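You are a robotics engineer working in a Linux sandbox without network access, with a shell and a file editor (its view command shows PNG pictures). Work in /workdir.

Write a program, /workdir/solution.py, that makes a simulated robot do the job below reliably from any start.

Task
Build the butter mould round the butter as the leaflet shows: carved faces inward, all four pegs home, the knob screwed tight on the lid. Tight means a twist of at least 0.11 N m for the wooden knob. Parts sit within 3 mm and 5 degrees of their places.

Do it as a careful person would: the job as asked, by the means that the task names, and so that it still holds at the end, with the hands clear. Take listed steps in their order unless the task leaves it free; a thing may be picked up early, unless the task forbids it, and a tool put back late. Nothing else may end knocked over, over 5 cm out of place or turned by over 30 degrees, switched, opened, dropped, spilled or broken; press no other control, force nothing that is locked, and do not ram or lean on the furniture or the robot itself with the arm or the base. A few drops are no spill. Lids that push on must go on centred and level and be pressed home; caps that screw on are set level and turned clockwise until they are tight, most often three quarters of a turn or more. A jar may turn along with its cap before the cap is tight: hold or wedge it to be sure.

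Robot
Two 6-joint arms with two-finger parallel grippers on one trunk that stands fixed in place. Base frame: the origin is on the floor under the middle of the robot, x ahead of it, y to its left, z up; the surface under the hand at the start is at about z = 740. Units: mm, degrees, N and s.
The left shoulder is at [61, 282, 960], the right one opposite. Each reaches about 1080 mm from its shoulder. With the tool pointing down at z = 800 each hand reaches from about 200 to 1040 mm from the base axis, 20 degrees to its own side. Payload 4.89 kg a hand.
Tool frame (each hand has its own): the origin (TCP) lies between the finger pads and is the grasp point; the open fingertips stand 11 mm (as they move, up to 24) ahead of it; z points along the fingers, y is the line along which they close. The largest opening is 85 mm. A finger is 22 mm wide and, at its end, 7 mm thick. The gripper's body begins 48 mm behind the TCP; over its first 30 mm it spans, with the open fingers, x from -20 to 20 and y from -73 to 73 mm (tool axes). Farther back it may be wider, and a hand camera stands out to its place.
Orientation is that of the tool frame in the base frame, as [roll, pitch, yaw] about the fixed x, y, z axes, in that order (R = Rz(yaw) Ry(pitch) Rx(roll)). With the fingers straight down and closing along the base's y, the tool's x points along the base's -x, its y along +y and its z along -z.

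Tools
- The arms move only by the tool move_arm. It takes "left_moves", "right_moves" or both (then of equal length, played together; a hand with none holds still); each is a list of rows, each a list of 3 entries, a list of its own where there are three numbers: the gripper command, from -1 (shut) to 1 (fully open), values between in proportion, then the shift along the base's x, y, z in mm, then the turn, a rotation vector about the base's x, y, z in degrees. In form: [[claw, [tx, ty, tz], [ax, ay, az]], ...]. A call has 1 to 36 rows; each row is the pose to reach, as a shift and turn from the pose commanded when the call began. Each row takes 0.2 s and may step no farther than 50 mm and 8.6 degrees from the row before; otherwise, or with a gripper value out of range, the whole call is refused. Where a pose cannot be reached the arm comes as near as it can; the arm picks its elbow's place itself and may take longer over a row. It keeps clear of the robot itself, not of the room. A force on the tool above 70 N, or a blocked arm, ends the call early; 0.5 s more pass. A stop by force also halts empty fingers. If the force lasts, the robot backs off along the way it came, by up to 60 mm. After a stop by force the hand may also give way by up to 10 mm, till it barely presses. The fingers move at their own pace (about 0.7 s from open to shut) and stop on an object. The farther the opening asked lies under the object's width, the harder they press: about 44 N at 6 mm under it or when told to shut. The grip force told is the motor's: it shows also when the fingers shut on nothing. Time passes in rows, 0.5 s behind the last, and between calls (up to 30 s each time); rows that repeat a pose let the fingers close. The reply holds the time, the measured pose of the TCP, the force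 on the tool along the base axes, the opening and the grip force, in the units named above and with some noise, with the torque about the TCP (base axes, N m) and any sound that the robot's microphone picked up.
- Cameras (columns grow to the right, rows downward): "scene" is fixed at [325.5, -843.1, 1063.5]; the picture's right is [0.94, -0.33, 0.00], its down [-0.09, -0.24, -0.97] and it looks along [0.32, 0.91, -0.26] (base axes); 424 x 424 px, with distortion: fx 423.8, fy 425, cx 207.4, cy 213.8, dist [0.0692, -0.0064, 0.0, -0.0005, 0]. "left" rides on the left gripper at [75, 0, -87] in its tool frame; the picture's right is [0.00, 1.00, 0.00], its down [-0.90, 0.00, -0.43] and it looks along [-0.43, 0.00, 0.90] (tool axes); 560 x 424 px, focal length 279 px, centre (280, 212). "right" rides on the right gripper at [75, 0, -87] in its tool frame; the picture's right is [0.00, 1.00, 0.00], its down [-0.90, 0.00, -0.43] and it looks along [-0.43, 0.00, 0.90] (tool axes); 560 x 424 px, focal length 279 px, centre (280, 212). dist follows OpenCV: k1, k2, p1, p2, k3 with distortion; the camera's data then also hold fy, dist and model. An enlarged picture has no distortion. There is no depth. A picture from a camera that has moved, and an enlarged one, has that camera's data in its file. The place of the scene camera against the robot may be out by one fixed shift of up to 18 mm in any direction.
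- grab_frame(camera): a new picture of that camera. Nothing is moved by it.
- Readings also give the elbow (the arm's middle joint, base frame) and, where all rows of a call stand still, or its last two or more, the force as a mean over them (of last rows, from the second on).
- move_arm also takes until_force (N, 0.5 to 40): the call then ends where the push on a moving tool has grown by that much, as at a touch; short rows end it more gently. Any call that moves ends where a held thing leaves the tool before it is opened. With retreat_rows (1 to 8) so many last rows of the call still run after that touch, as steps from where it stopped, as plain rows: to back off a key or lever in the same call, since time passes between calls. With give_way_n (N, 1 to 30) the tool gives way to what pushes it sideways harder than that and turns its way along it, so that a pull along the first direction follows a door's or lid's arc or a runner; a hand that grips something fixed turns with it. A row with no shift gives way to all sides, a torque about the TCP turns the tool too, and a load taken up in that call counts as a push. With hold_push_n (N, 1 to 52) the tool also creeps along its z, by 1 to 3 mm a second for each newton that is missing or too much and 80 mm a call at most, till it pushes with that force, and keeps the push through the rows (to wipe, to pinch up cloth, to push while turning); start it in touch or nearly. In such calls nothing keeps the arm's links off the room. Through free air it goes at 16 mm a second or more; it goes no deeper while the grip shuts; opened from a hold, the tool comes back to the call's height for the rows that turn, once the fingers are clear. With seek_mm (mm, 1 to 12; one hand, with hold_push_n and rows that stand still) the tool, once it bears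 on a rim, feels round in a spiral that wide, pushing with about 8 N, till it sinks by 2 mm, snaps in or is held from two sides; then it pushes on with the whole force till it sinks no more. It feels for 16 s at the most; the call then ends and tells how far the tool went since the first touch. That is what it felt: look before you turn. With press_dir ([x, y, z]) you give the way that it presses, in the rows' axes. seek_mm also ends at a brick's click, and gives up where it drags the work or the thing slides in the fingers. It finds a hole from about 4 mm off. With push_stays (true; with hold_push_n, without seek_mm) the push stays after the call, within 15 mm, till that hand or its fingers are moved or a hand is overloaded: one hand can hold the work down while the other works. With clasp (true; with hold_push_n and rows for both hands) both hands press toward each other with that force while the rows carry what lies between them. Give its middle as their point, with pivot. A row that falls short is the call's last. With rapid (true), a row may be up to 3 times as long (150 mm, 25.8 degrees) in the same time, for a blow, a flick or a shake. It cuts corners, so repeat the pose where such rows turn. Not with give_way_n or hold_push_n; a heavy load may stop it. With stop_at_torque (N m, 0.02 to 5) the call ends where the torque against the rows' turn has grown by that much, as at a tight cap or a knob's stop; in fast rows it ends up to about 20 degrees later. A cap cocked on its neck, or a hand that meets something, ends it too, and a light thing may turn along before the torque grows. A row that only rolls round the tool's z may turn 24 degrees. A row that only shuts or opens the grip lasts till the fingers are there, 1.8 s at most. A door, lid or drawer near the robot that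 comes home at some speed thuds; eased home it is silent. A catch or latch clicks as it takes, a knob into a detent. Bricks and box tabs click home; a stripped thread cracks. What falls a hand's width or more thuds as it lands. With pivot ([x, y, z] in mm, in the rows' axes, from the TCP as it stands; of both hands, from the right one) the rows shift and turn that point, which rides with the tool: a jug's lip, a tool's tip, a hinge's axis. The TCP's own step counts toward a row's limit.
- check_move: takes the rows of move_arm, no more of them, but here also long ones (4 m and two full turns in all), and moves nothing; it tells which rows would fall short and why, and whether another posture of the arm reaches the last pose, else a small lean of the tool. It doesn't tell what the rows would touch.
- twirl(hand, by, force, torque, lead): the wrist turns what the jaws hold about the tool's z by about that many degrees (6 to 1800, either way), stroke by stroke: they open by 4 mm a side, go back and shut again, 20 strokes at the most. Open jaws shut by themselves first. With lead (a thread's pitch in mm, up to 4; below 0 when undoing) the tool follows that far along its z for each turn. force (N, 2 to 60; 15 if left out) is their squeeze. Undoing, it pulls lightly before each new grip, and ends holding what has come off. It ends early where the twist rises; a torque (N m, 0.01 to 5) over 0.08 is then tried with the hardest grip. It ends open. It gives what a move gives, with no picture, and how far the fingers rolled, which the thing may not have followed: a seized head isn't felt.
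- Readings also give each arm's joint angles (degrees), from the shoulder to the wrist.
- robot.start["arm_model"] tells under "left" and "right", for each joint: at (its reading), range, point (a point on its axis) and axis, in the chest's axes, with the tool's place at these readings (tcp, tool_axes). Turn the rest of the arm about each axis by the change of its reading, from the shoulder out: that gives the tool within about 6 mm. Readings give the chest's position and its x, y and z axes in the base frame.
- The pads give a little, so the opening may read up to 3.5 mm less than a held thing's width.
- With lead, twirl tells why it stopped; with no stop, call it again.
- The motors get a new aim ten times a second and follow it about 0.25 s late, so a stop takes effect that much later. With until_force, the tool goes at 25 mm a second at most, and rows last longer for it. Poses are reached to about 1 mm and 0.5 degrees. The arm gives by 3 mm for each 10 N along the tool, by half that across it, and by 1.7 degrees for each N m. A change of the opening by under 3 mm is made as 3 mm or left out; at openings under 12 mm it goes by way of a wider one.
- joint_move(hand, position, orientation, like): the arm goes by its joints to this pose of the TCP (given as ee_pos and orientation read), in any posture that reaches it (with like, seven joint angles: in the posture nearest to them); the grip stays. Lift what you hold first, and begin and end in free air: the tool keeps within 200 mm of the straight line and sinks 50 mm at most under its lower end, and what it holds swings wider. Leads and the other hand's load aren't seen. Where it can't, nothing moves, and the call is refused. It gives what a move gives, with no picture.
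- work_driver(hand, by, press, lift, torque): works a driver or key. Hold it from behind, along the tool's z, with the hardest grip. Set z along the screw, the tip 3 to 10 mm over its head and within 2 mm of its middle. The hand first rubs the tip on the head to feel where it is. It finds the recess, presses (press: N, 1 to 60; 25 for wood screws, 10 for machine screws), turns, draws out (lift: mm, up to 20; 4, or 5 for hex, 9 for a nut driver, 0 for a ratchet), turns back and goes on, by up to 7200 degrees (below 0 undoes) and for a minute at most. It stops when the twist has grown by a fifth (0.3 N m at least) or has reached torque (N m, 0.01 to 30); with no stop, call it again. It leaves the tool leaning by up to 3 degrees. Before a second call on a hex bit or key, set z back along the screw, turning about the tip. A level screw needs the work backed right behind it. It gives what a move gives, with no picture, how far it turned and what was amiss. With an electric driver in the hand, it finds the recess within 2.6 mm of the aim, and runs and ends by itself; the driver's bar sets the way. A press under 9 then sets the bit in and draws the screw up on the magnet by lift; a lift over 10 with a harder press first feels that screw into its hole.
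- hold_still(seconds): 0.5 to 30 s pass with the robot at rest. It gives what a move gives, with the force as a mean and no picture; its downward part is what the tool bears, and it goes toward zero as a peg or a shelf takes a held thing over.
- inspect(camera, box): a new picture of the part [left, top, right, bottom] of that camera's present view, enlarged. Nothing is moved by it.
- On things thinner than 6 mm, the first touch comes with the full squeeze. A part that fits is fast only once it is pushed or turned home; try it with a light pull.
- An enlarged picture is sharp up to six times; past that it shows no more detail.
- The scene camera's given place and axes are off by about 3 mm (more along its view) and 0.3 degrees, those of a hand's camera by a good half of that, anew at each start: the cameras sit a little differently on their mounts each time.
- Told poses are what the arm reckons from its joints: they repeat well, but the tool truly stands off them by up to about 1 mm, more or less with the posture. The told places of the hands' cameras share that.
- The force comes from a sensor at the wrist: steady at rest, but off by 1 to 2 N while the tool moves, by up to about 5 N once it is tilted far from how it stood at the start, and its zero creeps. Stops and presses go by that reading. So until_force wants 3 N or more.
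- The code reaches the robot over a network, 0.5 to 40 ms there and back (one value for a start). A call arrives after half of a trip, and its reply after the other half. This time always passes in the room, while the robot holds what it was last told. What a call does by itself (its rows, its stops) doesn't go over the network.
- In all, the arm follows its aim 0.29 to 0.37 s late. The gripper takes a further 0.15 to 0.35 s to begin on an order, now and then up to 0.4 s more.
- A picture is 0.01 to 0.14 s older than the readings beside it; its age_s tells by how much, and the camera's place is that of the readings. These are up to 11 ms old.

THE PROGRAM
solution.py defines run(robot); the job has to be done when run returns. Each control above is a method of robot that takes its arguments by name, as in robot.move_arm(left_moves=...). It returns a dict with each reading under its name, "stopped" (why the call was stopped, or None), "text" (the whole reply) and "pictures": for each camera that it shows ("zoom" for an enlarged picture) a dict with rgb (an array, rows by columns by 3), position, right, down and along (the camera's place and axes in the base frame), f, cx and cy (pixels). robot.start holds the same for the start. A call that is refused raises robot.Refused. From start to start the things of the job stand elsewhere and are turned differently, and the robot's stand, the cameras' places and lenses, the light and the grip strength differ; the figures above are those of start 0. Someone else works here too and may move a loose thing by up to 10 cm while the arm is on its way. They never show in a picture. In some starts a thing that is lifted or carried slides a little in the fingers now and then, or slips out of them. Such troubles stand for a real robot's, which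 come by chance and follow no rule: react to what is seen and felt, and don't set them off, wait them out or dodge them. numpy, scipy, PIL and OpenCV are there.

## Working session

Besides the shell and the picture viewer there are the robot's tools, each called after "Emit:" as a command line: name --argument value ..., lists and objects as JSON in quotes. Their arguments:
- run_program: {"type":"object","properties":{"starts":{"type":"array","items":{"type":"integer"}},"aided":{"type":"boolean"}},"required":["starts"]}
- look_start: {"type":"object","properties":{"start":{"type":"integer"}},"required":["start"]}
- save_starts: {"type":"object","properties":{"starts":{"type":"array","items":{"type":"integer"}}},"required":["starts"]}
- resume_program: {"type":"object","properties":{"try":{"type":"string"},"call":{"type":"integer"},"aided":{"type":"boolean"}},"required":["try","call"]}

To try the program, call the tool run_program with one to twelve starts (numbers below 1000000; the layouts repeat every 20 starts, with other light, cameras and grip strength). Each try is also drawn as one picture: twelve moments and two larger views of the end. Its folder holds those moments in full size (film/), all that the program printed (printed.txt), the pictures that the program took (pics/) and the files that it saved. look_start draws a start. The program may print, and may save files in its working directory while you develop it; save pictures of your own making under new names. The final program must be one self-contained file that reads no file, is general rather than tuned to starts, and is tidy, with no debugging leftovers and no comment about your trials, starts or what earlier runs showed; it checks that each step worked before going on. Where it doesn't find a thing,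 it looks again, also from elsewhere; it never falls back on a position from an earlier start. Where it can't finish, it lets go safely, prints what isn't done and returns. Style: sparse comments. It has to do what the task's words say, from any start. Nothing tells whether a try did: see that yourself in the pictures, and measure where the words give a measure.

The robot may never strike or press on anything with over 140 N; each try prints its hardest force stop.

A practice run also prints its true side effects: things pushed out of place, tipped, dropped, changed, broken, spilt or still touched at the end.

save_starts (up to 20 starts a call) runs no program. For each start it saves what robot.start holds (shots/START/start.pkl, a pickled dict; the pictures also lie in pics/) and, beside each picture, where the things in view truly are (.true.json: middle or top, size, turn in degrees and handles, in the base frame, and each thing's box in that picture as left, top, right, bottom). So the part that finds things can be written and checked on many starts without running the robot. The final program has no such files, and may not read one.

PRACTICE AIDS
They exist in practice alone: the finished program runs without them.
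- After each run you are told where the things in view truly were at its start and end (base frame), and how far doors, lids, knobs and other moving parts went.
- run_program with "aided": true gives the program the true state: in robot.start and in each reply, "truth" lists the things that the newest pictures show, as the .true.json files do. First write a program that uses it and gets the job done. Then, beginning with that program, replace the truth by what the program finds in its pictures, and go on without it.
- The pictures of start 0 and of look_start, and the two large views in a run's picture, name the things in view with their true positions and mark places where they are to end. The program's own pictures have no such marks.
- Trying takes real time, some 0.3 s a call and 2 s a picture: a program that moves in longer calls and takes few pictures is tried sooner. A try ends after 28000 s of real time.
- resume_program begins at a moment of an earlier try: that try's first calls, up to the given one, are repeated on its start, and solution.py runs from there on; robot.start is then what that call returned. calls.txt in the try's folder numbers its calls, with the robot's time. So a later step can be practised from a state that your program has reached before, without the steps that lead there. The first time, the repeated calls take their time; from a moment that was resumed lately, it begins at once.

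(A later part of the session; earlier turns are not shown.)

```bash
cd /workdir; ls; wc -l src/*; cat src/a_geometry.py src/b_vision.py
```

```text
build.sh
pics
runs
shots
solution.py
src
start0
tmp
  246 src/a_geometry.py
  245 src/b_vision.py
  142 src/c_hand.py
  485 src/d_job.py
   86 src/z_debug.py
 1204 total
"""Builds the butter mould: end boards, butter, carved sides, pegs, lid, knob.

Parts are found and measured by fitting the edges of their models to hand-camera pictures.
Poses are 4 x 4 matrices in mm, angles are in degrees. A part's origin is the middle of its
foot. A hand's frame is its tool frame turned so that z is up when the fingers point down.
"""
import collections
import itertools

import cv2
import numpy as np
from scipy.optimize import least_squares
from scipy.spatial import ConvexHull
from scipy.spatial.transform import Rotation

TABLE = 740.0
FLIP = np.diag([-1.0, 1.0, -1.0, 1.0])
inv = np.linalg.inv
norm = np.linalg.norm


class Trouble(Exception):
    """A step did not work."""


class Dropped(Trouble):
    """A part has left the fingers."""

    def __init__(self, kind, at):
        super().__init__("the %s slipped out of the fingers" % kind.name)
        self.kind, self.at = kind, at


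# ---------------------------------------------------------------- geometry

def pose(x=0.0, y=0.0, z=0.0, yaw=0.0, pitch=0.0, roll=0.0):
    result = np.eye(4)
    result[:3, :3] = Rotation.from_euler("xyz", [roll, pitch, yaw], degrees=True).as_matrix()
    result[:3, 3] = x, y, z
    return result


def nudge(step):
    """Poses from rows of a shift and a rotation vector."""
    step = np.asarray(step, float)
    result = np.zeros(step.shape[:-1] + (4, 4))
    result[..., :3, :3] = Rotation.from_rotvec(step[..., 3:], degrees=True).as_matrix()
    result[..., :3, 3] = step[..., :3]
    result[..., 3, 3] = 1
    return result


def carry(frame, points):
    return np.asarray(points, float) @ frame[:3, :3].T + frame[:3, 3]


def raised(frame, height):
    return pose(z=height) @ frame


def yaw_of(frame):
    return np.degrees(np.arctan2(-frame[0, 1], frame[1, 1]))


def tilt_of(frame):
    return np.degrees(np.arccos(np.clip(frame[2, 2], -1, 1)))


def turn_of(frame):
    return Rotation.from_matrix(frame[:3, :3]).as_rotvec(degrees=True)


def wrap(angle, period=360.0):
    return (angle + period / 2) % period - period / 2


def apart(a, b):
    return norm(a[:2, 3] - b[:2, 3])


def box(xs, ys, zs):
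    return np.array(list(itertools.product(xs, ys, zs)), float)


def both(half):
    return -half, half


def rounded_box(xs, ys, zs, radius):
    directions = turned([(np.cos(angle), np.sin(angle)) for angle in np.radians(np.arange(-90, 91, 30))], 12)
    core = box(*[(low + radius, high - radius) for low, high in (xs, ys, zs)])
    return (core[:, None] + radius * directions).reshape(-1, 3)


def ring(rx, ry, count):
    angles = np.linspace(0, 2 * np.pi, count, endpoint=False)
    return np.column_stack([rx * np.cos(angles), ry * np.sin(angles)])


def turned(profile, count):
    return np.array([(x, y, z) for radius, z in profile for x, y in ring(radius, radius, count)])


def rectangle(xs, ys):
    return np.array([(xs[0], ys[0]), (xs[1], ys[0]), (xs[1], ys[1]), (xs[0], ys[1])], float)


def planes_of(points):
    return np.unique(ConvexHull(points).equations.round(5), axis=0)


def hidden_by(planes, eye, points):
    """Which of the lines from the eye to the points pass through a convex solid."""
    start = planes[:, :3] @ eye + planes[:, 3]
    rate = (points - eye) @ planes[:, :3].T
    crossing = -start / np.where(np.abs(rate) < 1e-9, 1e-9, rate)
    enter = np.where(rate < 0, crossing, 0).max(1)
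    leave = np.where(rate >= 0, crossing, 1).min(1)
    return (np.minimum(leave, 1) - np.maximum(enter, 0)) * norm(points - eye, axis=1) > 0.6


class Shape:
    """Convex solids, outlines drawn on their faces, and sample points along all their edges.

    A mark is (frame, outline): the outline lies in the frame's xy plane and faces along its z.
    The core is a cloud of inner points, at which the colour is checked.
    """

    def __init__(self, stuff, solids, marks=()):
        self.stuff = stuff
        self.corners = np.vstack(solids)
        low, high = self.corners.min(0), self.corners.max(0)
        self.middle = (low + high) / 2
        self.bounds = box(*zip(low, high))
        self.solids = [planes_of(points) for points in solids]
        cloud = np.random.default_rng(0).uniform(low, high, (200, 3))
        self.core = np.array([point for point in cloud if self._within(self.solids, point)])
        rows = []
        for index, points in enumerate(solids):
            others = self.solids[:index] + self.solids[index + 1:]
            for edge in self._hull_edges(points):
                rows += [row for row in self._samples(*edge) if not self._within(others, row[0])]
        for frame, outline in marks:
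            points = carry(frame, np.column_stack([outline, np.zeros(len(outline))]))
            for start, end in zip(points, np.roll(points, 1, axis=0)):
                rows += self._samples(start, end, frame[:3, 2], frame[:3, 2], True)
        self.points, self.along, self.left, self.right, self.sharp = map(np.array, zip(*rows))

    @staticmethod
    def _hull_edges(points):
        hull = ConvexHull(points)
        for face, neighbours in enumerate(hull.neighbors):
            for other in neighbours[neighbours > face]:
                left, right = hull.equations[face, :3], hull.equations[other, :3]
                if left @ right < 0.9999:
                    start, end = points[np.intersect1d(hull.simplices[face], hull.simplices[other])]
                    yield start, end, left, right, left @ right < 0.5

    @staticmethod
    def _samples(start, end, left, right, sharp):
        length = norm(end - start)
        count = int(2.2 * np.sqrt(length)) if length > 5 else 1
        return [(start + (end - start) * (k + 1) / (count + 1), (end - start) / length, left, right, sharp)
                for k in range(count)]

    @staticmethod
    def _within(solids, point):
        return any((planes[:, :3] @ point + planes[:, 3]).max() < 0.05 for planes in solids)

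    def seen_from(self, eye):
        """Indices of the samples on outlines and creases that an eye in the shape's frame sees."""
        ray = eye - self.points
        ray /= norm(ray, axis=1, keepdims=True)
        left, right = (ray * self.left).sum(1), (ray * self.right).sum(1)
        creases = self.sharp & (left > 0.06) & (right > 0.06)
        index = np.flatnonzero(((left > 0) != (right > 0)) | creases)
        for planes in self.solids:
            index = index[~hidden_by(planes, eye, self.points[index] + 0.1 * ray[index])]
        return index


def carving(frame):
    spots = [((0, 0), 4.0, 4.0)] + [(centre, 3.75, 3.75) for centre in ring(11.6, 11.6, 8)]
    spots += [((sx * x, y), 3.5, 2.25) for sx in (-1, 1) for x in (25.1, 33.1, 41.1) for y in both(4.2)]
    return [(frame, ring(rx * 1.05, ry * 1.05, 8) + centre) for centre, rx, ry in spots]


def mirrored(points, axis):
    flipped = points.copy()
    flipped[:, axis] *= -1
    return [points, flipped]


MARBLE_TOP, BASE_TOP = 22.0, 32.5
SLOT_X, SIDE_Y, HOLE_Y = 68.0, 36.0, 50.5
BOARD_HEIGHT, TENON_TOP, TENON_TIP, SHANK = 75.0, 51.8, 71.0, 33.0

SLAB = Shape("stone", [box(both(115), both(92), (0, MARBLE_TOP))])
BED = Shape(
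    "stone",
    [np.vstack([box(both(115), both(92), (0, 21.5)), box(both(114.5), both(91.5), [MARBLE_TOP])]),
     np.vstack([box(both(59.5), both(27.7), (22, 31)), box(both(58), both(27.7), [BASE_TOP])]),
     *mirrored(np.vstack([box((76, 90), both(27.7), (22, 31)), box((77.5, 90), both(27.7), [BASE_TOP])]), 0)],
    carving(pose(z=BASE_TOP)))
END = Shape(
    "wood",
    [box(both(8), both(28), (0, BOARD_HEIGHT)),
     *mirrored(np.vstack([box(both(8), (28, 67.5), (24, TENON_TOP)), box(both(5.6), [TENON_TIP], (26.4, 49.4))]), 1)],
    [(pose(y=y, z=TENON_TOP), rectangle(both(4), both(6))) for y in both(HOLE_Y)])
SIDE = Shape(
    "wood",
    [box(both(98), both(8), (0, BOARD_HEIGHT))],
    [(pose(x, y, 37.5, roll=-90 * np.sign(y)), rectangle(both(8.5), both(14.5)))
     for x in both(SLOT_X) for y in both(8)])
CARVED_FACE = Shape("carving", [box(both(50), (-8, -7.99), (20, 55))], carving(pose(y=-8, z=37.5, roll=90)))
BUTTER = Shape("butter", [rounded_box(both(56.7), both(25.6), (0, 55), 6)])
PEG = Shape(
    "walnut",
    [rounded_box(both(11), both(5.5), (SHANK, 77), 1.5),
     np.vstack([box(both(3.7), both(5.5), (9.5, SHANK)), box(both(2.4), both(3), [0])])])
LID = Shape(
    "wood",
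    [np.vstack([box(both(59), both(27), (3, 22.3)), box(both(56), both(24), [0])]),
     turned([(4, 22.3), (4, 32.8), (2.8, 34)], 12)])
KNOB = Shape(
    "walnut",
    [turned([(11.2, 14), (17.2, 20), (17.9, 22), (17.9, 33), (16.6, 36.3), (13, 38)], 32),
     turned([(12, 0), (11.2, 14)], 24)])


def finger_reach(width):
    """How far the fingertips stand ahead of the grasp point."""
    return np.sqrt(57.0 ** 2 - (width / 2 - 6) ** 2) - 32.8


def gripper_solids(width):
    half, tip = width / 2, -finger_reach(width)
    finger = [
        box(both(11.5), (half + 0.3, half + 14), (tip - 0.5, tip + 40)),
        box(both(14.5), (half - 1, half + 33), (tip + 38, tip + 60)),
        np.vstack([box(both(20), (half - 1, half + 14), [tip + 52]), box(both(20), (4, 22), [90])]),
        np.vstack([box(both(18), (half + 16, half + 33), [tip + 48]), box(both(18), (50, 78), (65, 95))])]
    body = np.vstack([box(both(14), both(25), [49]), box(both(22), both(42), (70, 100))])
    return [body] + [solid for points in finger for solid in mirrored(points, 1)]


# ---------------------------------------------------------------- vision

def lookup(image, pixels):
    flat = (pixels.reshape(1, -1, 2) - 0.5).astype(np.float32)
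    chunks = [cv2.remap(image, flat[:, k:k + 30000], None, cv2.INTER_LINEAR)
              for k in range(0, flat.shape[1], 30000)]
    return np.concatenate(chunks, axis=1).reshape(pixels.shape[:-1] + image.shape[2:])


def edge_field(image, blur, spread):
    """Edge directions as doubled angles, with a length near 1 at any clear edge."""
    smooth = cv2.GaussianBlur(image, (0, 0), blur)
    gy, gx = np.gradient(smooth, axis=(0, 1))
    xx, yy, xy = (gx * gx).sum(2), (gy * gy).sum(2), (gx * gy).sum(2)
    floor = (1.2 + 0.016 * smooth.mean(2)) ** 2
    field = np.dstack([xx - yy, 2 * xy]) / (xx + yy + floor)[..., None]
    return cv2.GaussianBlur(field, (0, 0), spread)


def hue_of(image):
    """Redness and yellowness of each pixel, taking the greyest things in view as neutral."""
    logs = np.log(image + 4)
    hue = logs[..., :2] - logs[..., 1:]
    lit = hue[image[..., 1] >= min(50, np.median(image[..., 1]))]
    warmth = lit.sum(1)
    return np.moveaxis(hue - np.median(lit[warmth <= np.percentile(warmth, 40)], axis=0), 2, 0)


def doubled(normals):
    return np.stack([normals[..., 0] ** 2 - normals[..., 1] ** 2, 2 * normals[..., 0] * normals[..., 1]], -1)


class View:
    """A picture, the camera's pose, and the gripper that hides a part of it."""

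    def __init__(self, picture, mount, hand, width):
        self.rgb = picture["rgb"].astype(np.float32)
        self.size = np.array(self.rgb.shape[1::-1])
        self.focal = picture["f"]
        self.centre = np.array([picture["cx"], picture["cy"]])
        self.told = np.eye(4)
        self.told[:3, :3] = Rotation.from_matrix(
            np.column_stack([picture[axis] for axis in ("right", "down", "along")])).as_matrix()
        self.told[:3, 3] = picture["position"]
        self.camera = self.told @ mount
        self.hand = hand
        self.gripper = [planes_of(points) for points in gripper_solids(width)]
        self.smooth = cv2.GaussianBlur(self.rgb, (0, 0), 0.9)
        self.field = edge_field(self.rgb, 1.1, 2.5)
        self.hue = hue_of(self.smooth)

    def project(self, points, camera=None):
        camera = self.camera if camera is None else camera
        local = (points - camera[:3, 3]) @ camera[:3, :3]
        return self.centre + self.focal * local[..., :2] / np.maximum(local[..., 2:], 1)

    def clear(self, points, others=()):
        """Which points are in the picture with nothing in front of them."""
        pixels = self.project(points)
        keep = ((pixels > 4) & (pixels < self.size - 4)).all(1)
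        for solids, frame in [(self.gripper, self.hand)] + [(shape.solids, at) for shape, at in others]:
            back = inv(frame)
            eye, local = carry(back, self.camera[:3, 3]), carry(back, points)
            for planes in solids:
                keep &= ~hidden_by(planes, eye, local)
        return keep

    def samples(self, shape, at, others=()):
        """The shape's visible edge points, in its own frame, and the edges' normals in the picture."""
        index = shape.seen_from(carry(inv(at), self.camera[:3, 3]))
        index = index[self.clear(carry(at, shape.points[index]), others)]
        points = shape.points[index]
        run = self.project(carry(at, points + 0.5 * shape.along[index])) - self.project(carry(at, points))
        length = norm(run, axis=1)
        share = np.minimum(1, length / (0.7 * length.max(initial=1e-9)))
        keep = np.diff(np.floor(np.cumsum(share)), prepend=0) > 0
        return points[keep], (run[:, ::-1] * (1, -1))[keep] / length[keep, None]

    def edges(self, pixels, normals, reach):
        """The offset along each normal to the likeliest edge, and how clear that edge is (0 to 1)."""
        steps = np.arange(-reach - 1.5, reach + 1.6, 0.5)
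        profile = lookup(self.smooth, pixels[:, None] + steps[:, None] * normals[:, None])
        slope = norm(profile[:, 4:] - profile[:, :-4], axis=2) / 2
        slope /= 1.2 + 0.016 * profile.mean((1, 2))[:, None]
        before, here, after = slope[:, :-2], slope[:, 1:-1], slope[:, 2:]
        steps = steps[3:-3]
        worth = np.where((here >= before) & (here > after), np.sqrt(here) * np.exp(-(steps / reach) ** 2), 0)
        rows, best = np.arange(len(pixels)), worth.argmax(1)
        before, here, after = before[rows, best], here[rows, best], after[rows, best]
        offset = steps[best] + np.clip(0.25 * (after - before) / (2 * here - before - after + 1e-6), -0.25, 0.25)
        return offset, np.where(worth[rows, best] > 0, here ** 2 / (here ** 2 + 0.6), 0)

    def likeness(self, stuff):
        """How well each pixel's hue fits the material (0 to 1)."""
        red, yellow = self.hue
        margin = {"wood": np.minimum(yellow - 0.01, yellow - red + 0.06),
                  "butter": yellow - 2 * red,
                  "walnut": np.minimum(red - 0.07, red - 0.55 * yellow)}.get(stuff, np.ones_like(red))
        return np.clip(margin / 0.07, 0, 1).astype(np.float32)


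class Fit:
    """A shape's pose as fitted to a view, with the share of its edges that were found."""

    def __init__(self, at, score=0.0, matches=None):
        self.at, self.score, self.matches = at, score, matches
        self.count = 0 if matches is None else len(matches[0])


def refine(view, shape, frame, rest, step, sigma, others):
    """Fits the pose frame @ nudge(step) @ rest; sigma is how far each of the six may stray."""
    free = np.flatnonzero(sigma)
    probes = np.vstack([np.zeros(6), 0.05 * np.eye(6)[free]])
    step = step.copy()
    for index, reach in enumerate((5, 4, 3, 2.5, 2, 2, 2)):
        at = frame @ nudge(step) @ rest
        if index in (0, 2, 5):
            points, normals = view.samples(shape, at, others)
            if len(points) < 12:
                return Fit(at)
        poses = frame @ nudge(step + probes) @ rest
        pixels = view.project(points @ poses[:, :3, :3].transpose(0, 2, 1) + poses[:, None, :3, 3])
        offset, clarity = view.edges(pixels[0], normals, reach)
        slopes = ((pixels[1:] - pixels[0]) * normals).sum(2).T / 0.05
        change = np.zeros(len(free))
        for _ in range(4):
            miss = offset - slopes @ change
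            weight = clarity / (1 + (miss / (0.3 * reach)) ** 2) ** 2
            prior = 4.0 / sigma[free] ** 2
            change = np.linalg.solve(slopes.T @ (weight[:, None] * slopes) + np.diag(prior),
                                     slopes.T @ (weight * offset) - prior * step[free])
        step[free] += change
    tolerance = 1.0 + 0.25 * view.focal / norm(carry(at, shape.middle) - view.camera[:3, 3])
    score = np.mean(clarity * np.exp(-(miss / tolerance) ** 2))
    return Fit(frame @ nudge(step) @ rest, score, (points, normals, pixels[0] + offset[:, None] * normals, weight))


def fit(view, shape, guess, span, others=(), frame=None, slack=0.0):
    """Searches round the guess, span being the range of each shift and turn in the given frame.

    Those with no span may still give by slack.
    """
    frame = guess if frame is None else frame
    rest = inv(frame) @ guess
    span = np.array(span, float)
    points, normals = view.samples(shape, guess, others)
    if len(points) < 12:
        return Fit(guess)
    points, normals = points[::len(points) // 150 + 1], normals[::len(points) // 150 + 1]
    trials = np.random.default_rng(0).triangular(-1, 0, 1, (min(4000, 25 ** np.count_nonzero(span)), 6)) * span
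    poses = frame @ nudge(trials) @ rest
    pixels = view.project(points @ poses[:, :3, :3].transpose(0, 2, 1) + poses[:, None, :3, 3])
    support = (lookup(view.field, pixels) * doubled(normals)).sum(2).mean(1)
    starts = [np.zeros(6)]
    for _ in range(5):
        best = support.argmax()
        starts.append(trials[best])
        support[norm(pixels - pixels[best], axis=2).max(1) < 5] = -1
        if support.max() < 0:
            break
    sigma = np.where(span > 0, span, slack)
    fits = [refine(view, shape, frame, rest, start, sigma, others) for start in starts]

    def merit(found):
        strayed = norm(view.project(carry(found.at, points)) - view.project(carry(guess, points)), axis=1).mean()
        return found.score * min(1, found.count / len(points)) - min(0.08, 0.02 * strayed)

    best = max(fits, key=merit)
    core = carry(best.at, shape.core)
    core = core[view.clear(core, others)]
    if len(core):
        best.score *= min(1, lookup(view.likeness(shape.stuff), view.project(core)).mean() / 0.7)
    return best


def detect(view, shape, rest, centre, radius, others=(), turns=180, limit=6):
    """Fits of a shape that stands as in rest, shifted and turned to anywhere near the centre."""
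    reach = norm(carry(rest, shape.corners)[:, :2], axis=1).max()
    scale = 1.0 if reach < 45 else 2.0
    margin = int(reach / scale) + 4
    ticks = np.arange(-int(radius / scale) - margin, int(radius / scale) + margin + 1) * scale
    grid = np.dstack(np.meshgrid(centre[0] + ticks, centre[1] + ticks))
    index = shape.seen_from(carry(inv(rest), (0, 0, 1e5)))
    points, along = carry(rest, shape.points[index]), shape.along[index] @ rest[:3, :3].T
    level = np.abs(along[:, 2]) < 0.3
    points, along = points[level], along[level, :2] / norm(along[level, :2], axis=1, keepdims=True)

    def flattened(image, height):
        return lookup(image, view.project(np.dstack([grid, np.full(grid.shape[:2], height)])))

    top = points[:, 2].max()
    tiers = np.round((top - points[:, 2]) / 7)
    size = [cv2.getOptimalDFTSize(len(ticks))] * 2
    layers = []
    for tier in np.unique(tiers):
        if np.mean(tiers == tier) > 0.12:
            field = edge_field(flattened(view.smooth, points[tiers == tier, 2].mean()), 0.8, 0.9)
            layers.append((tiers == tier, np.fft.fft2((field @ (1, 1j)).astype(np.complex64), size)))
    best, best_yaw = np.zeros((len(ticks),) * 2), np.zeros((len(ticks),) * 2)
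    for yaw in np.arange(0, turns, np.degrees(2.4 * scale / reach)):
        turn = pose(yaw=yaw)[:2, :2]
        spectrum = 0
        for chosen, layer in layers:
            stamp = np.zeros(size, np.complex64)
            column, row = np.round(points[chosen, :2] @ turn.T / scale).astype(int).T
            np.add.at(stamp, (row, column), -doubled(along[chosen] @ turn.T) @ (1, 1j))
            spectrum = spectrum + layer * np.conj(np.fft.fft2(stamp))
        support = np.fft.ifft2(spectrum).real[:len(ticks), :len(ticks)] / len(points)
        best_yaw[support > best] = yaw
        best = np.maximum(best, support)
    best *= cv2.blur(flattened(view.likeness(shape.stuff), carry(rest, shape.corners)[:, 2].max()), (5, 5))
    best[norm(grid - centre[:2], axis=2) > radius] = 0
    fits = []
    for _ in range(limit):
        peak = np.unravel_index(best.argmax(), best.shape)
        if best[peak] < 0.12:
            break
        frame = pose(*grid[peak], TABLE, best_yaw[peak])
        best[norm(grid - grid[peak], axis=2) < 9] = 0
        guess = frame @ pose(z=-TABLE) @ rest
        found = fit(view, shape, guess, (5, 5, 0, 0, 0, 5 if turns > 1 else 0), others, frame)
        if found.count:
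            fits.append(found)
    fits.sort(key=lambda found: -found.score)
    return [found for k, found in enumerate(fits) if all(apart(found.at, other.at) > 35 for other in fits[:k])]


def calibrate(views, fits):
    """The camera's offset on its mount and the bed's pose that best explain several views of the bed."""
    start = pose(*fits[0].at[:2, 3], TABLE, yaw_of(fits[0].at))
    sigma = np.array([2, 2, 2, 0.25, 0.25, 0.25, 20, 20, 0.3, 0.08, 0.08, 5])

    def misses(values):
        mount, bed = nudge(values[:6]), start @ nudge(values[6:])
        rows = []
        for view, found in zip(views, fits):
            points, normals, pixels, weight = found.matches
            miss = ((view.project(carry(bed, points), view.told @ mount) - pixels) * normals).sum(1)
            rows.append(miss * np.sqrt(weight))
        return np.concatenate(rows)

    values = least_squares(lambda v: np.concatenate([misses(v), 3 * v / sigma]), np.zeros(12)).x
    return nudge(values[:6]), start @ nudge(values[6:]), np.sqrt(np.mean(misses(values) ** 2))
```

```bash
cd /workdir; cat src/c_hand.py src/z_debug.py; cat build.sh; cat tmp/ed.py tmp/sum.sh
```

```text
# ---------------------------------------------------------------- hands

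CRUISE = 965.0


class Hand:
    """One arm: straight moves, the fingers and the camera."""

    def __init__(self, robot, side):
        self.robot, self.side = robot, side
        self.sign = 1 if side == "left" else -1
        self.mount = np.eye(4)
        self.read(robot.start)
        self.aim, self.opening = self.at, 85.0
        self.wide = self.view_of(robot.start["pictures"][side])
        self.lens = inv(self.at) @ self.wide.told
        self.load = None

    def read(self, reply):
        side = self.side
        self.at = pose(*reply[side + "_ee_pos"], *reply[side + "_orientation"][::-1]) @ FLIP
        self.width = reply[side + "_grip_width"]
        self.squeeze = reply[side + "_finger_force"]
        self.stopped = reply["stopped"]

    def heading(self, target):
        """The yaw at which the last joint is at zero with the hand at the target."""
        x, y = target[0, 3] - 60, target[1, 3] - 420 * self.sign
        return np.degrees(np.arctan2(y, x) + self.sign * np.arcsin(127 / max(np.hypot(x, y), 150)))

    def wrist(self, target):
        return wrap(yaw_of(target) - self.heading(target))

    def easiest(self, targets):
        return min(targets, key=lambda target: abs(self.wrist(target)))

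    def send(self, poses, **stops):
        claw = float(np.clip(self.opening / 42.5 - 1, -1, 1))
        rows = [[claw, (at[:3, 3] - self.aim[:3, 3]).tolist(), turn_of(at @ inv(self.aim)).tolist()] for at in poses]
        self.read(self.robot.move_arm(**{self.side + "_moves": rows}, **stops))

    def path(self, target, step):
        """The next rows toward the target, turning the way the wrist can go, and whether they reach it."""
        start = self.aim
        turn = self.heading(target) + self.wrist(target) - self.heading(start) - self.wrist(start)
        lean = turn_of(pose(yaw=-turn) @ target @ inv(start))
        shift = target[:3, 3] - start[:3, 3]
        count = int(max(norm(shift) / step, (abs(turn) + norm(lean)) / 8)) + 1
        poses = []
        for share in np.arange(1, count + 1) / count:
            at = pose(yaw=turn * share) @ nudge(np.r_[0, 0, 0, lean * share]) @ start
            at[:3, 3] = start[:3, 3] + shift * share
            poses.append(at)
        limit = 20 if abs(turn) > 150 else 34
        return poses[:limit], count <= limit

    def check_grip(self):
        if abs(self.width - self.load.kind.width) > 3 or self.squeeze < 2.5:
            load, self.load = self.load, None
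            raise Dropped(load.kind, self.at)

    def handle_stop(self):
        """Goes on after a stop only if the load merely slid in the fingers."""
        self.aim = self.at
        if not (self.load and "left the tool" in self.stopped):
            raise Trouble("the %s arm was stopped: %s" % (self.side, self.stopped))
        self.send([self.aim])
        self.check_grip()

    def go(self, target, step=45.0, settle=0):
        """Moves through free air."""
        for _ in range(10):
            poses, last = self.path(target, step)
            self.send(poses + poses[-1:] * settle)
            self.aim = poses[-1]
            error = self.at[:3, 3] - self.aim[:3, 3]
            if self.stopped:
                self.handle_stop()
            elif norm(error) > 2 or norm(turn_of(self.at @ inv(self.aim))) > 1.2:
                self.aim = self.at
            else:
                self.aim = pose(*error / 3) @ self.aim
                if last:
                    return
        raise Trouble("the %s arm cannot reach its place" % self.side)

    def feel(self, target, force, step=4.0):
        """Moves until it touches something; returns how far short of the target it ended."""
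        way = (target - self.aim)[:3, 3]
        way /= norm(way) + 1e-9
        last = False
        while not last:
            poses, last = self.path(target, step)
            self.send(poses, until_force=force)
            if not self.stopped:
                self.aim = poses[-1]
            elif "as was asked" in self.stopped:
                self.aim = pose(*way * (way @ (self.at - self.aim)[:3, 3])) @ self.aim
                break
            else:
                self.handle_stop()
                last = False
        return way @ (target - self.at)[:3, 3]

    def grip(self, opening):
        self.opening = opening
        self.send([self.aim])

    def rise(self, height=CRUISE, step=45.0):
        if self.aim[2, 3] < height - 3:
            self.go(raised(self.aim, height - self.aim[2, 3]), step)

    def travel(self, target, opening=None):
        """Goes up, across and down to the target, and comes to rest there."""
        far = apart(self.aim, target) > 12 or norm(turn_of(target @ inv(self.aim))) > 12
        if far:
            self.rise()
        if opening is not None and not self.load:
            self.opening = opening
        if far and target[2, 3] < CRUISE - 3:
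            self.go(raised(target, CRUISE - target[2, 3]))
        self.go(target, settle=2)

    def park(self):
        spot = pose(400, 480 * self.sign, 1080)
        if apart(self.aim, spot) > 10:
            self.travel(spot, 85)

    def view_of(self, picture):
        return View(picture, self.mount, self.at, self.width)

    def look(self, points=None):
        """A picture, enlarged round the points if any are given."""
        if points is not None:
            pixels = self.wide.project(points, self.at @ self.lens)
            low, high = np.maximum(pixels.min(0) - 25, 0), np.minimum(pixels.max(0) + 25, self.wide.size)
            if (high - low).min() > 40 and ((high - low) / self.wide.size).max() < 0.8:
                reply = self.robot.inspect(camera=self.side, box=[int(edge) for edge in (*low, *high)])
                return self.view_of(reply["pictures"]["zoom"])
        return self.view_of(self.robot.grab_frame(camera=self.side)["pictures"][self.side])




# ---- development hooks
import pickle, time, sys
import builtins
def print(*a):
    with open('log.txt', 'a') as f: builtins.print(*a, file=f)
    if str(a[0]).startswith(('Trying', 'Not', 'The ')): builtins.print(*a)
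np.set_printoptions(precision=1, suppress=True, linewidth=200)
_D = dict(n=0, view=None, truth=None, depth=0, t=0, calls=0, fits=[], t0=time.time())
_NAMES = {id(v): k for k, v in list(globals().items()) if isinstance(v, Shape)}
def _v6(T): return np.r_[T[:3, 3], yaw_of(T), tilt_of(T)]
def _flush():
    if _D['view'] is not None:
        pickle.dump(dict(_D['view'], fits=_D['fits']), open('v%03d.pkl' % _D['n'], 'wb'))
    _D['fits'] = []
_view_of = Hand.view_of
def view_of(self, picture):
    _flush(); _D['n'] += 1
    _D['view'] = dict(pic={k: v for k, v in picture.items()}, mount=self.mount, hand=self.at, width=self.width, truth=_D['truth'], side=self.side)
    print('  view %d t=%.0f call %d %s at' % (_D['n'], _D['t'], _D['calls'], self.side), _v6(self.at), 'w', self.width, 'ff', self.squeeze, 'f %.0f' % picture['f'])
    return _view_of(self, picture)
Hand.view_of = view_of
_TN = dict(BED='marble bed', SLAB='marble bed', END='end board', SIDE='carved side', BUTTER='cold butter', PEG='locking peg', LID='mould lid', KNOB='wooden knob')
def _err(shape, at):
    c = carry(at, shape.middle); n = _NAMES.get(id(shape))
    tt = [t for t in _D['truth'] or [] if t['name'] == _TN.get(n)]
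    if not tt: return ''
    t = min(tt, key=lambda t: norm(c - t['centre']))
    return 'err %s yaw %.1f tilt %s' % (c - t['centre'], wrap(yaw_of(at) - t['yaw'], 180), t['tilt'])
_fit = fit
def fit(view, shape, guess, span, others=(), frame=None, *a, **k):
    f = _fit(view, shape, guess, span, others, frame, *a, **k)
    if not _D['depth']:
        fr = guess if frame is None else frame
        d = inv(fr) @ f.at @ inv(guess) @ fr
        print('    fit %-6s %.2f/%d d' % (_NAMES.get(id(shape)), f.score, f.count), np.r_[d[:3, 3], turn_of(d)], _err(shape, f.at))
        _D['fits'].append(dict(name=_NAMES.get(id(shape)), at=f.at, score=f.score, matches=f.matches, guess=guess, span=span, frame=frame, others=[(_NAMES.get(id(s)), T) for s, T in others], k=k))
    return f
_detect = detect
def detect(view, shape, *a, **k):
    _D['depth'] += 1
    fs = _detect(view, shape, *a, **k)
    _D['depth'] -= 1
    print('    detect', _NAMES.get(id(shape)), *['%.2f/%d@%d,%d' % (f.score, f.count, *f.at[:2, 3]) for f in fs])
    _D['fits'] += [dict(name=_NAMES.get(id(shape)), at=f.at, score=f.score, matches=f.matches, det=True) for f in fs]
    return fs
_cal = calibrate
def calibrate(v, f):
    m, b, e = _cal(v, f); print('    calib', m[:3, 3], turn_of(m).round(2).tolist(), _v6(b), 'rms %.2f' % e); return m, b, e
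_feel = Hand.feel
def feel(self, target, force, *a, **k):
    r = _feel(self, target, force, *a, **k); print('    feel short %.1f' % r, 'STOP' if self.stopped else '', 'off', (self.at - target)[:3, 3], 'F', _D['F'][self.side], 'call', _D['calls']); return r
Hand.feel = feel
_grip = Hand.grip
def grip(self, o):
    _grip(self, o); print('    grip %.1f -> w %.1f ff %.1f' % (o, self.width, self.squeeze))
Hand.grip = grip
def _wrapm(name):
    o = getattr(Job, name)
    def w(self, hand, *a, **k):
        print('>', name, hand.side, *[x for x in a if isinstance(x, (int, str))], 't=%.0f call %d real %.0f' % (_D['t'], _D['calls'], time.time() - _D['t0']))
        r = o(self, hand, *a, **k)
        if name == 'review': print('   ', *['%s %s' % (n, _v6(p.at)[[0, 1, 3]]) for n, p in self.pieces.items()])
        return r
    setattr(Job, name, w)
for _n in dir(Job):
    if _n.startswith('add_') or _n in ('push_side', 'thread_side', 'review', 'fetch', 'calibrate_camera', 'find_bed', 'close_sides', 'square_up', 'stand_up', 'set_aside'): _wrapm(_n)
class _Spy:
    def __init__(s, r): s._r = r; s.start = r.start; s.Refused = r.Refused
    def __getattr__(s, n):
        def call(**k):
            r = getattr(s._r, n)(**k); _D['calls'] += 1
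            if r.get('pictures'): _D['truth'] = r.get('truth')
            if 't' in r: _D['t'] = r['t']
            if 'left_force' in r: _D['F'] = dict(left=r['left_force'], right=r['right_force'])
            ex = [l for l in r['text'].split('\n') if not l.startswith(('left', 'right', 'chest', 't:')) and 'as was asked' not in l and 'of its own' not in l and l]
            if ex and n not in ('grab_frame', 'inspect'): print('    !! call', _D['calls'], 't', _D['t'], n, ex, r.get('left_grip_width'), r.get('right_grip_width'))
            return r
        return call
_run = run
def run(robot):
    _D['truth'] = robot.start.get('truth')
    try: _run(_Spy(robot))
    finally:
        _flush(); print("real %.0f" % (time.time() - _D["t0"]))
#!/bin/bash
cd /workdir
cat src/a_geometry.py src/b_vision.py src/c_hand.py src/d_job.py > solution.py
[ "$1" = final ] || cat src/z_debug.py >> solution.py
[ -n "$2" ] && cat $2 >> solution.py
python3 -c "import solution" && wc -l solution.py
def sub(f,a,b):
    f='/workdir/src/'+{'a':'a_geometry','b':'b_vision','c':'c_hand','d':'d_job','z':'z_debug'}.get(f,f)+'.py'
    s=open(f).read(); assert s.count(a)==1,(f,a,s.count(a)); open(f,'w').write(s.replace(a,b))
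#!/bin/bash
# summary of unusual lines in a batch
for d in /workdir/runs/$1_start*; do echo "== $(basename $d) $(tail -n1 $d/log.txt)"; grep -n -E "Trying|Not |!!|^The" $d/log.txt | grep -v "fingers rolled" | cut -c1-170
awk '/^  view/{v=$2} /fit .* d \[/{ if (prev ~ /^  view/ && prev ~ /ff ([3-9]|[1-9][0-9])\./) { s=$0; sub(/.* d \[ */,"",s); split(s,a," +"); if (a[3]+0<-1.5 || a[3]+0>1.5) print "  slide? view", v, $2, $3, a[3] } } {prev=$0}' $d/log.txt; done
```

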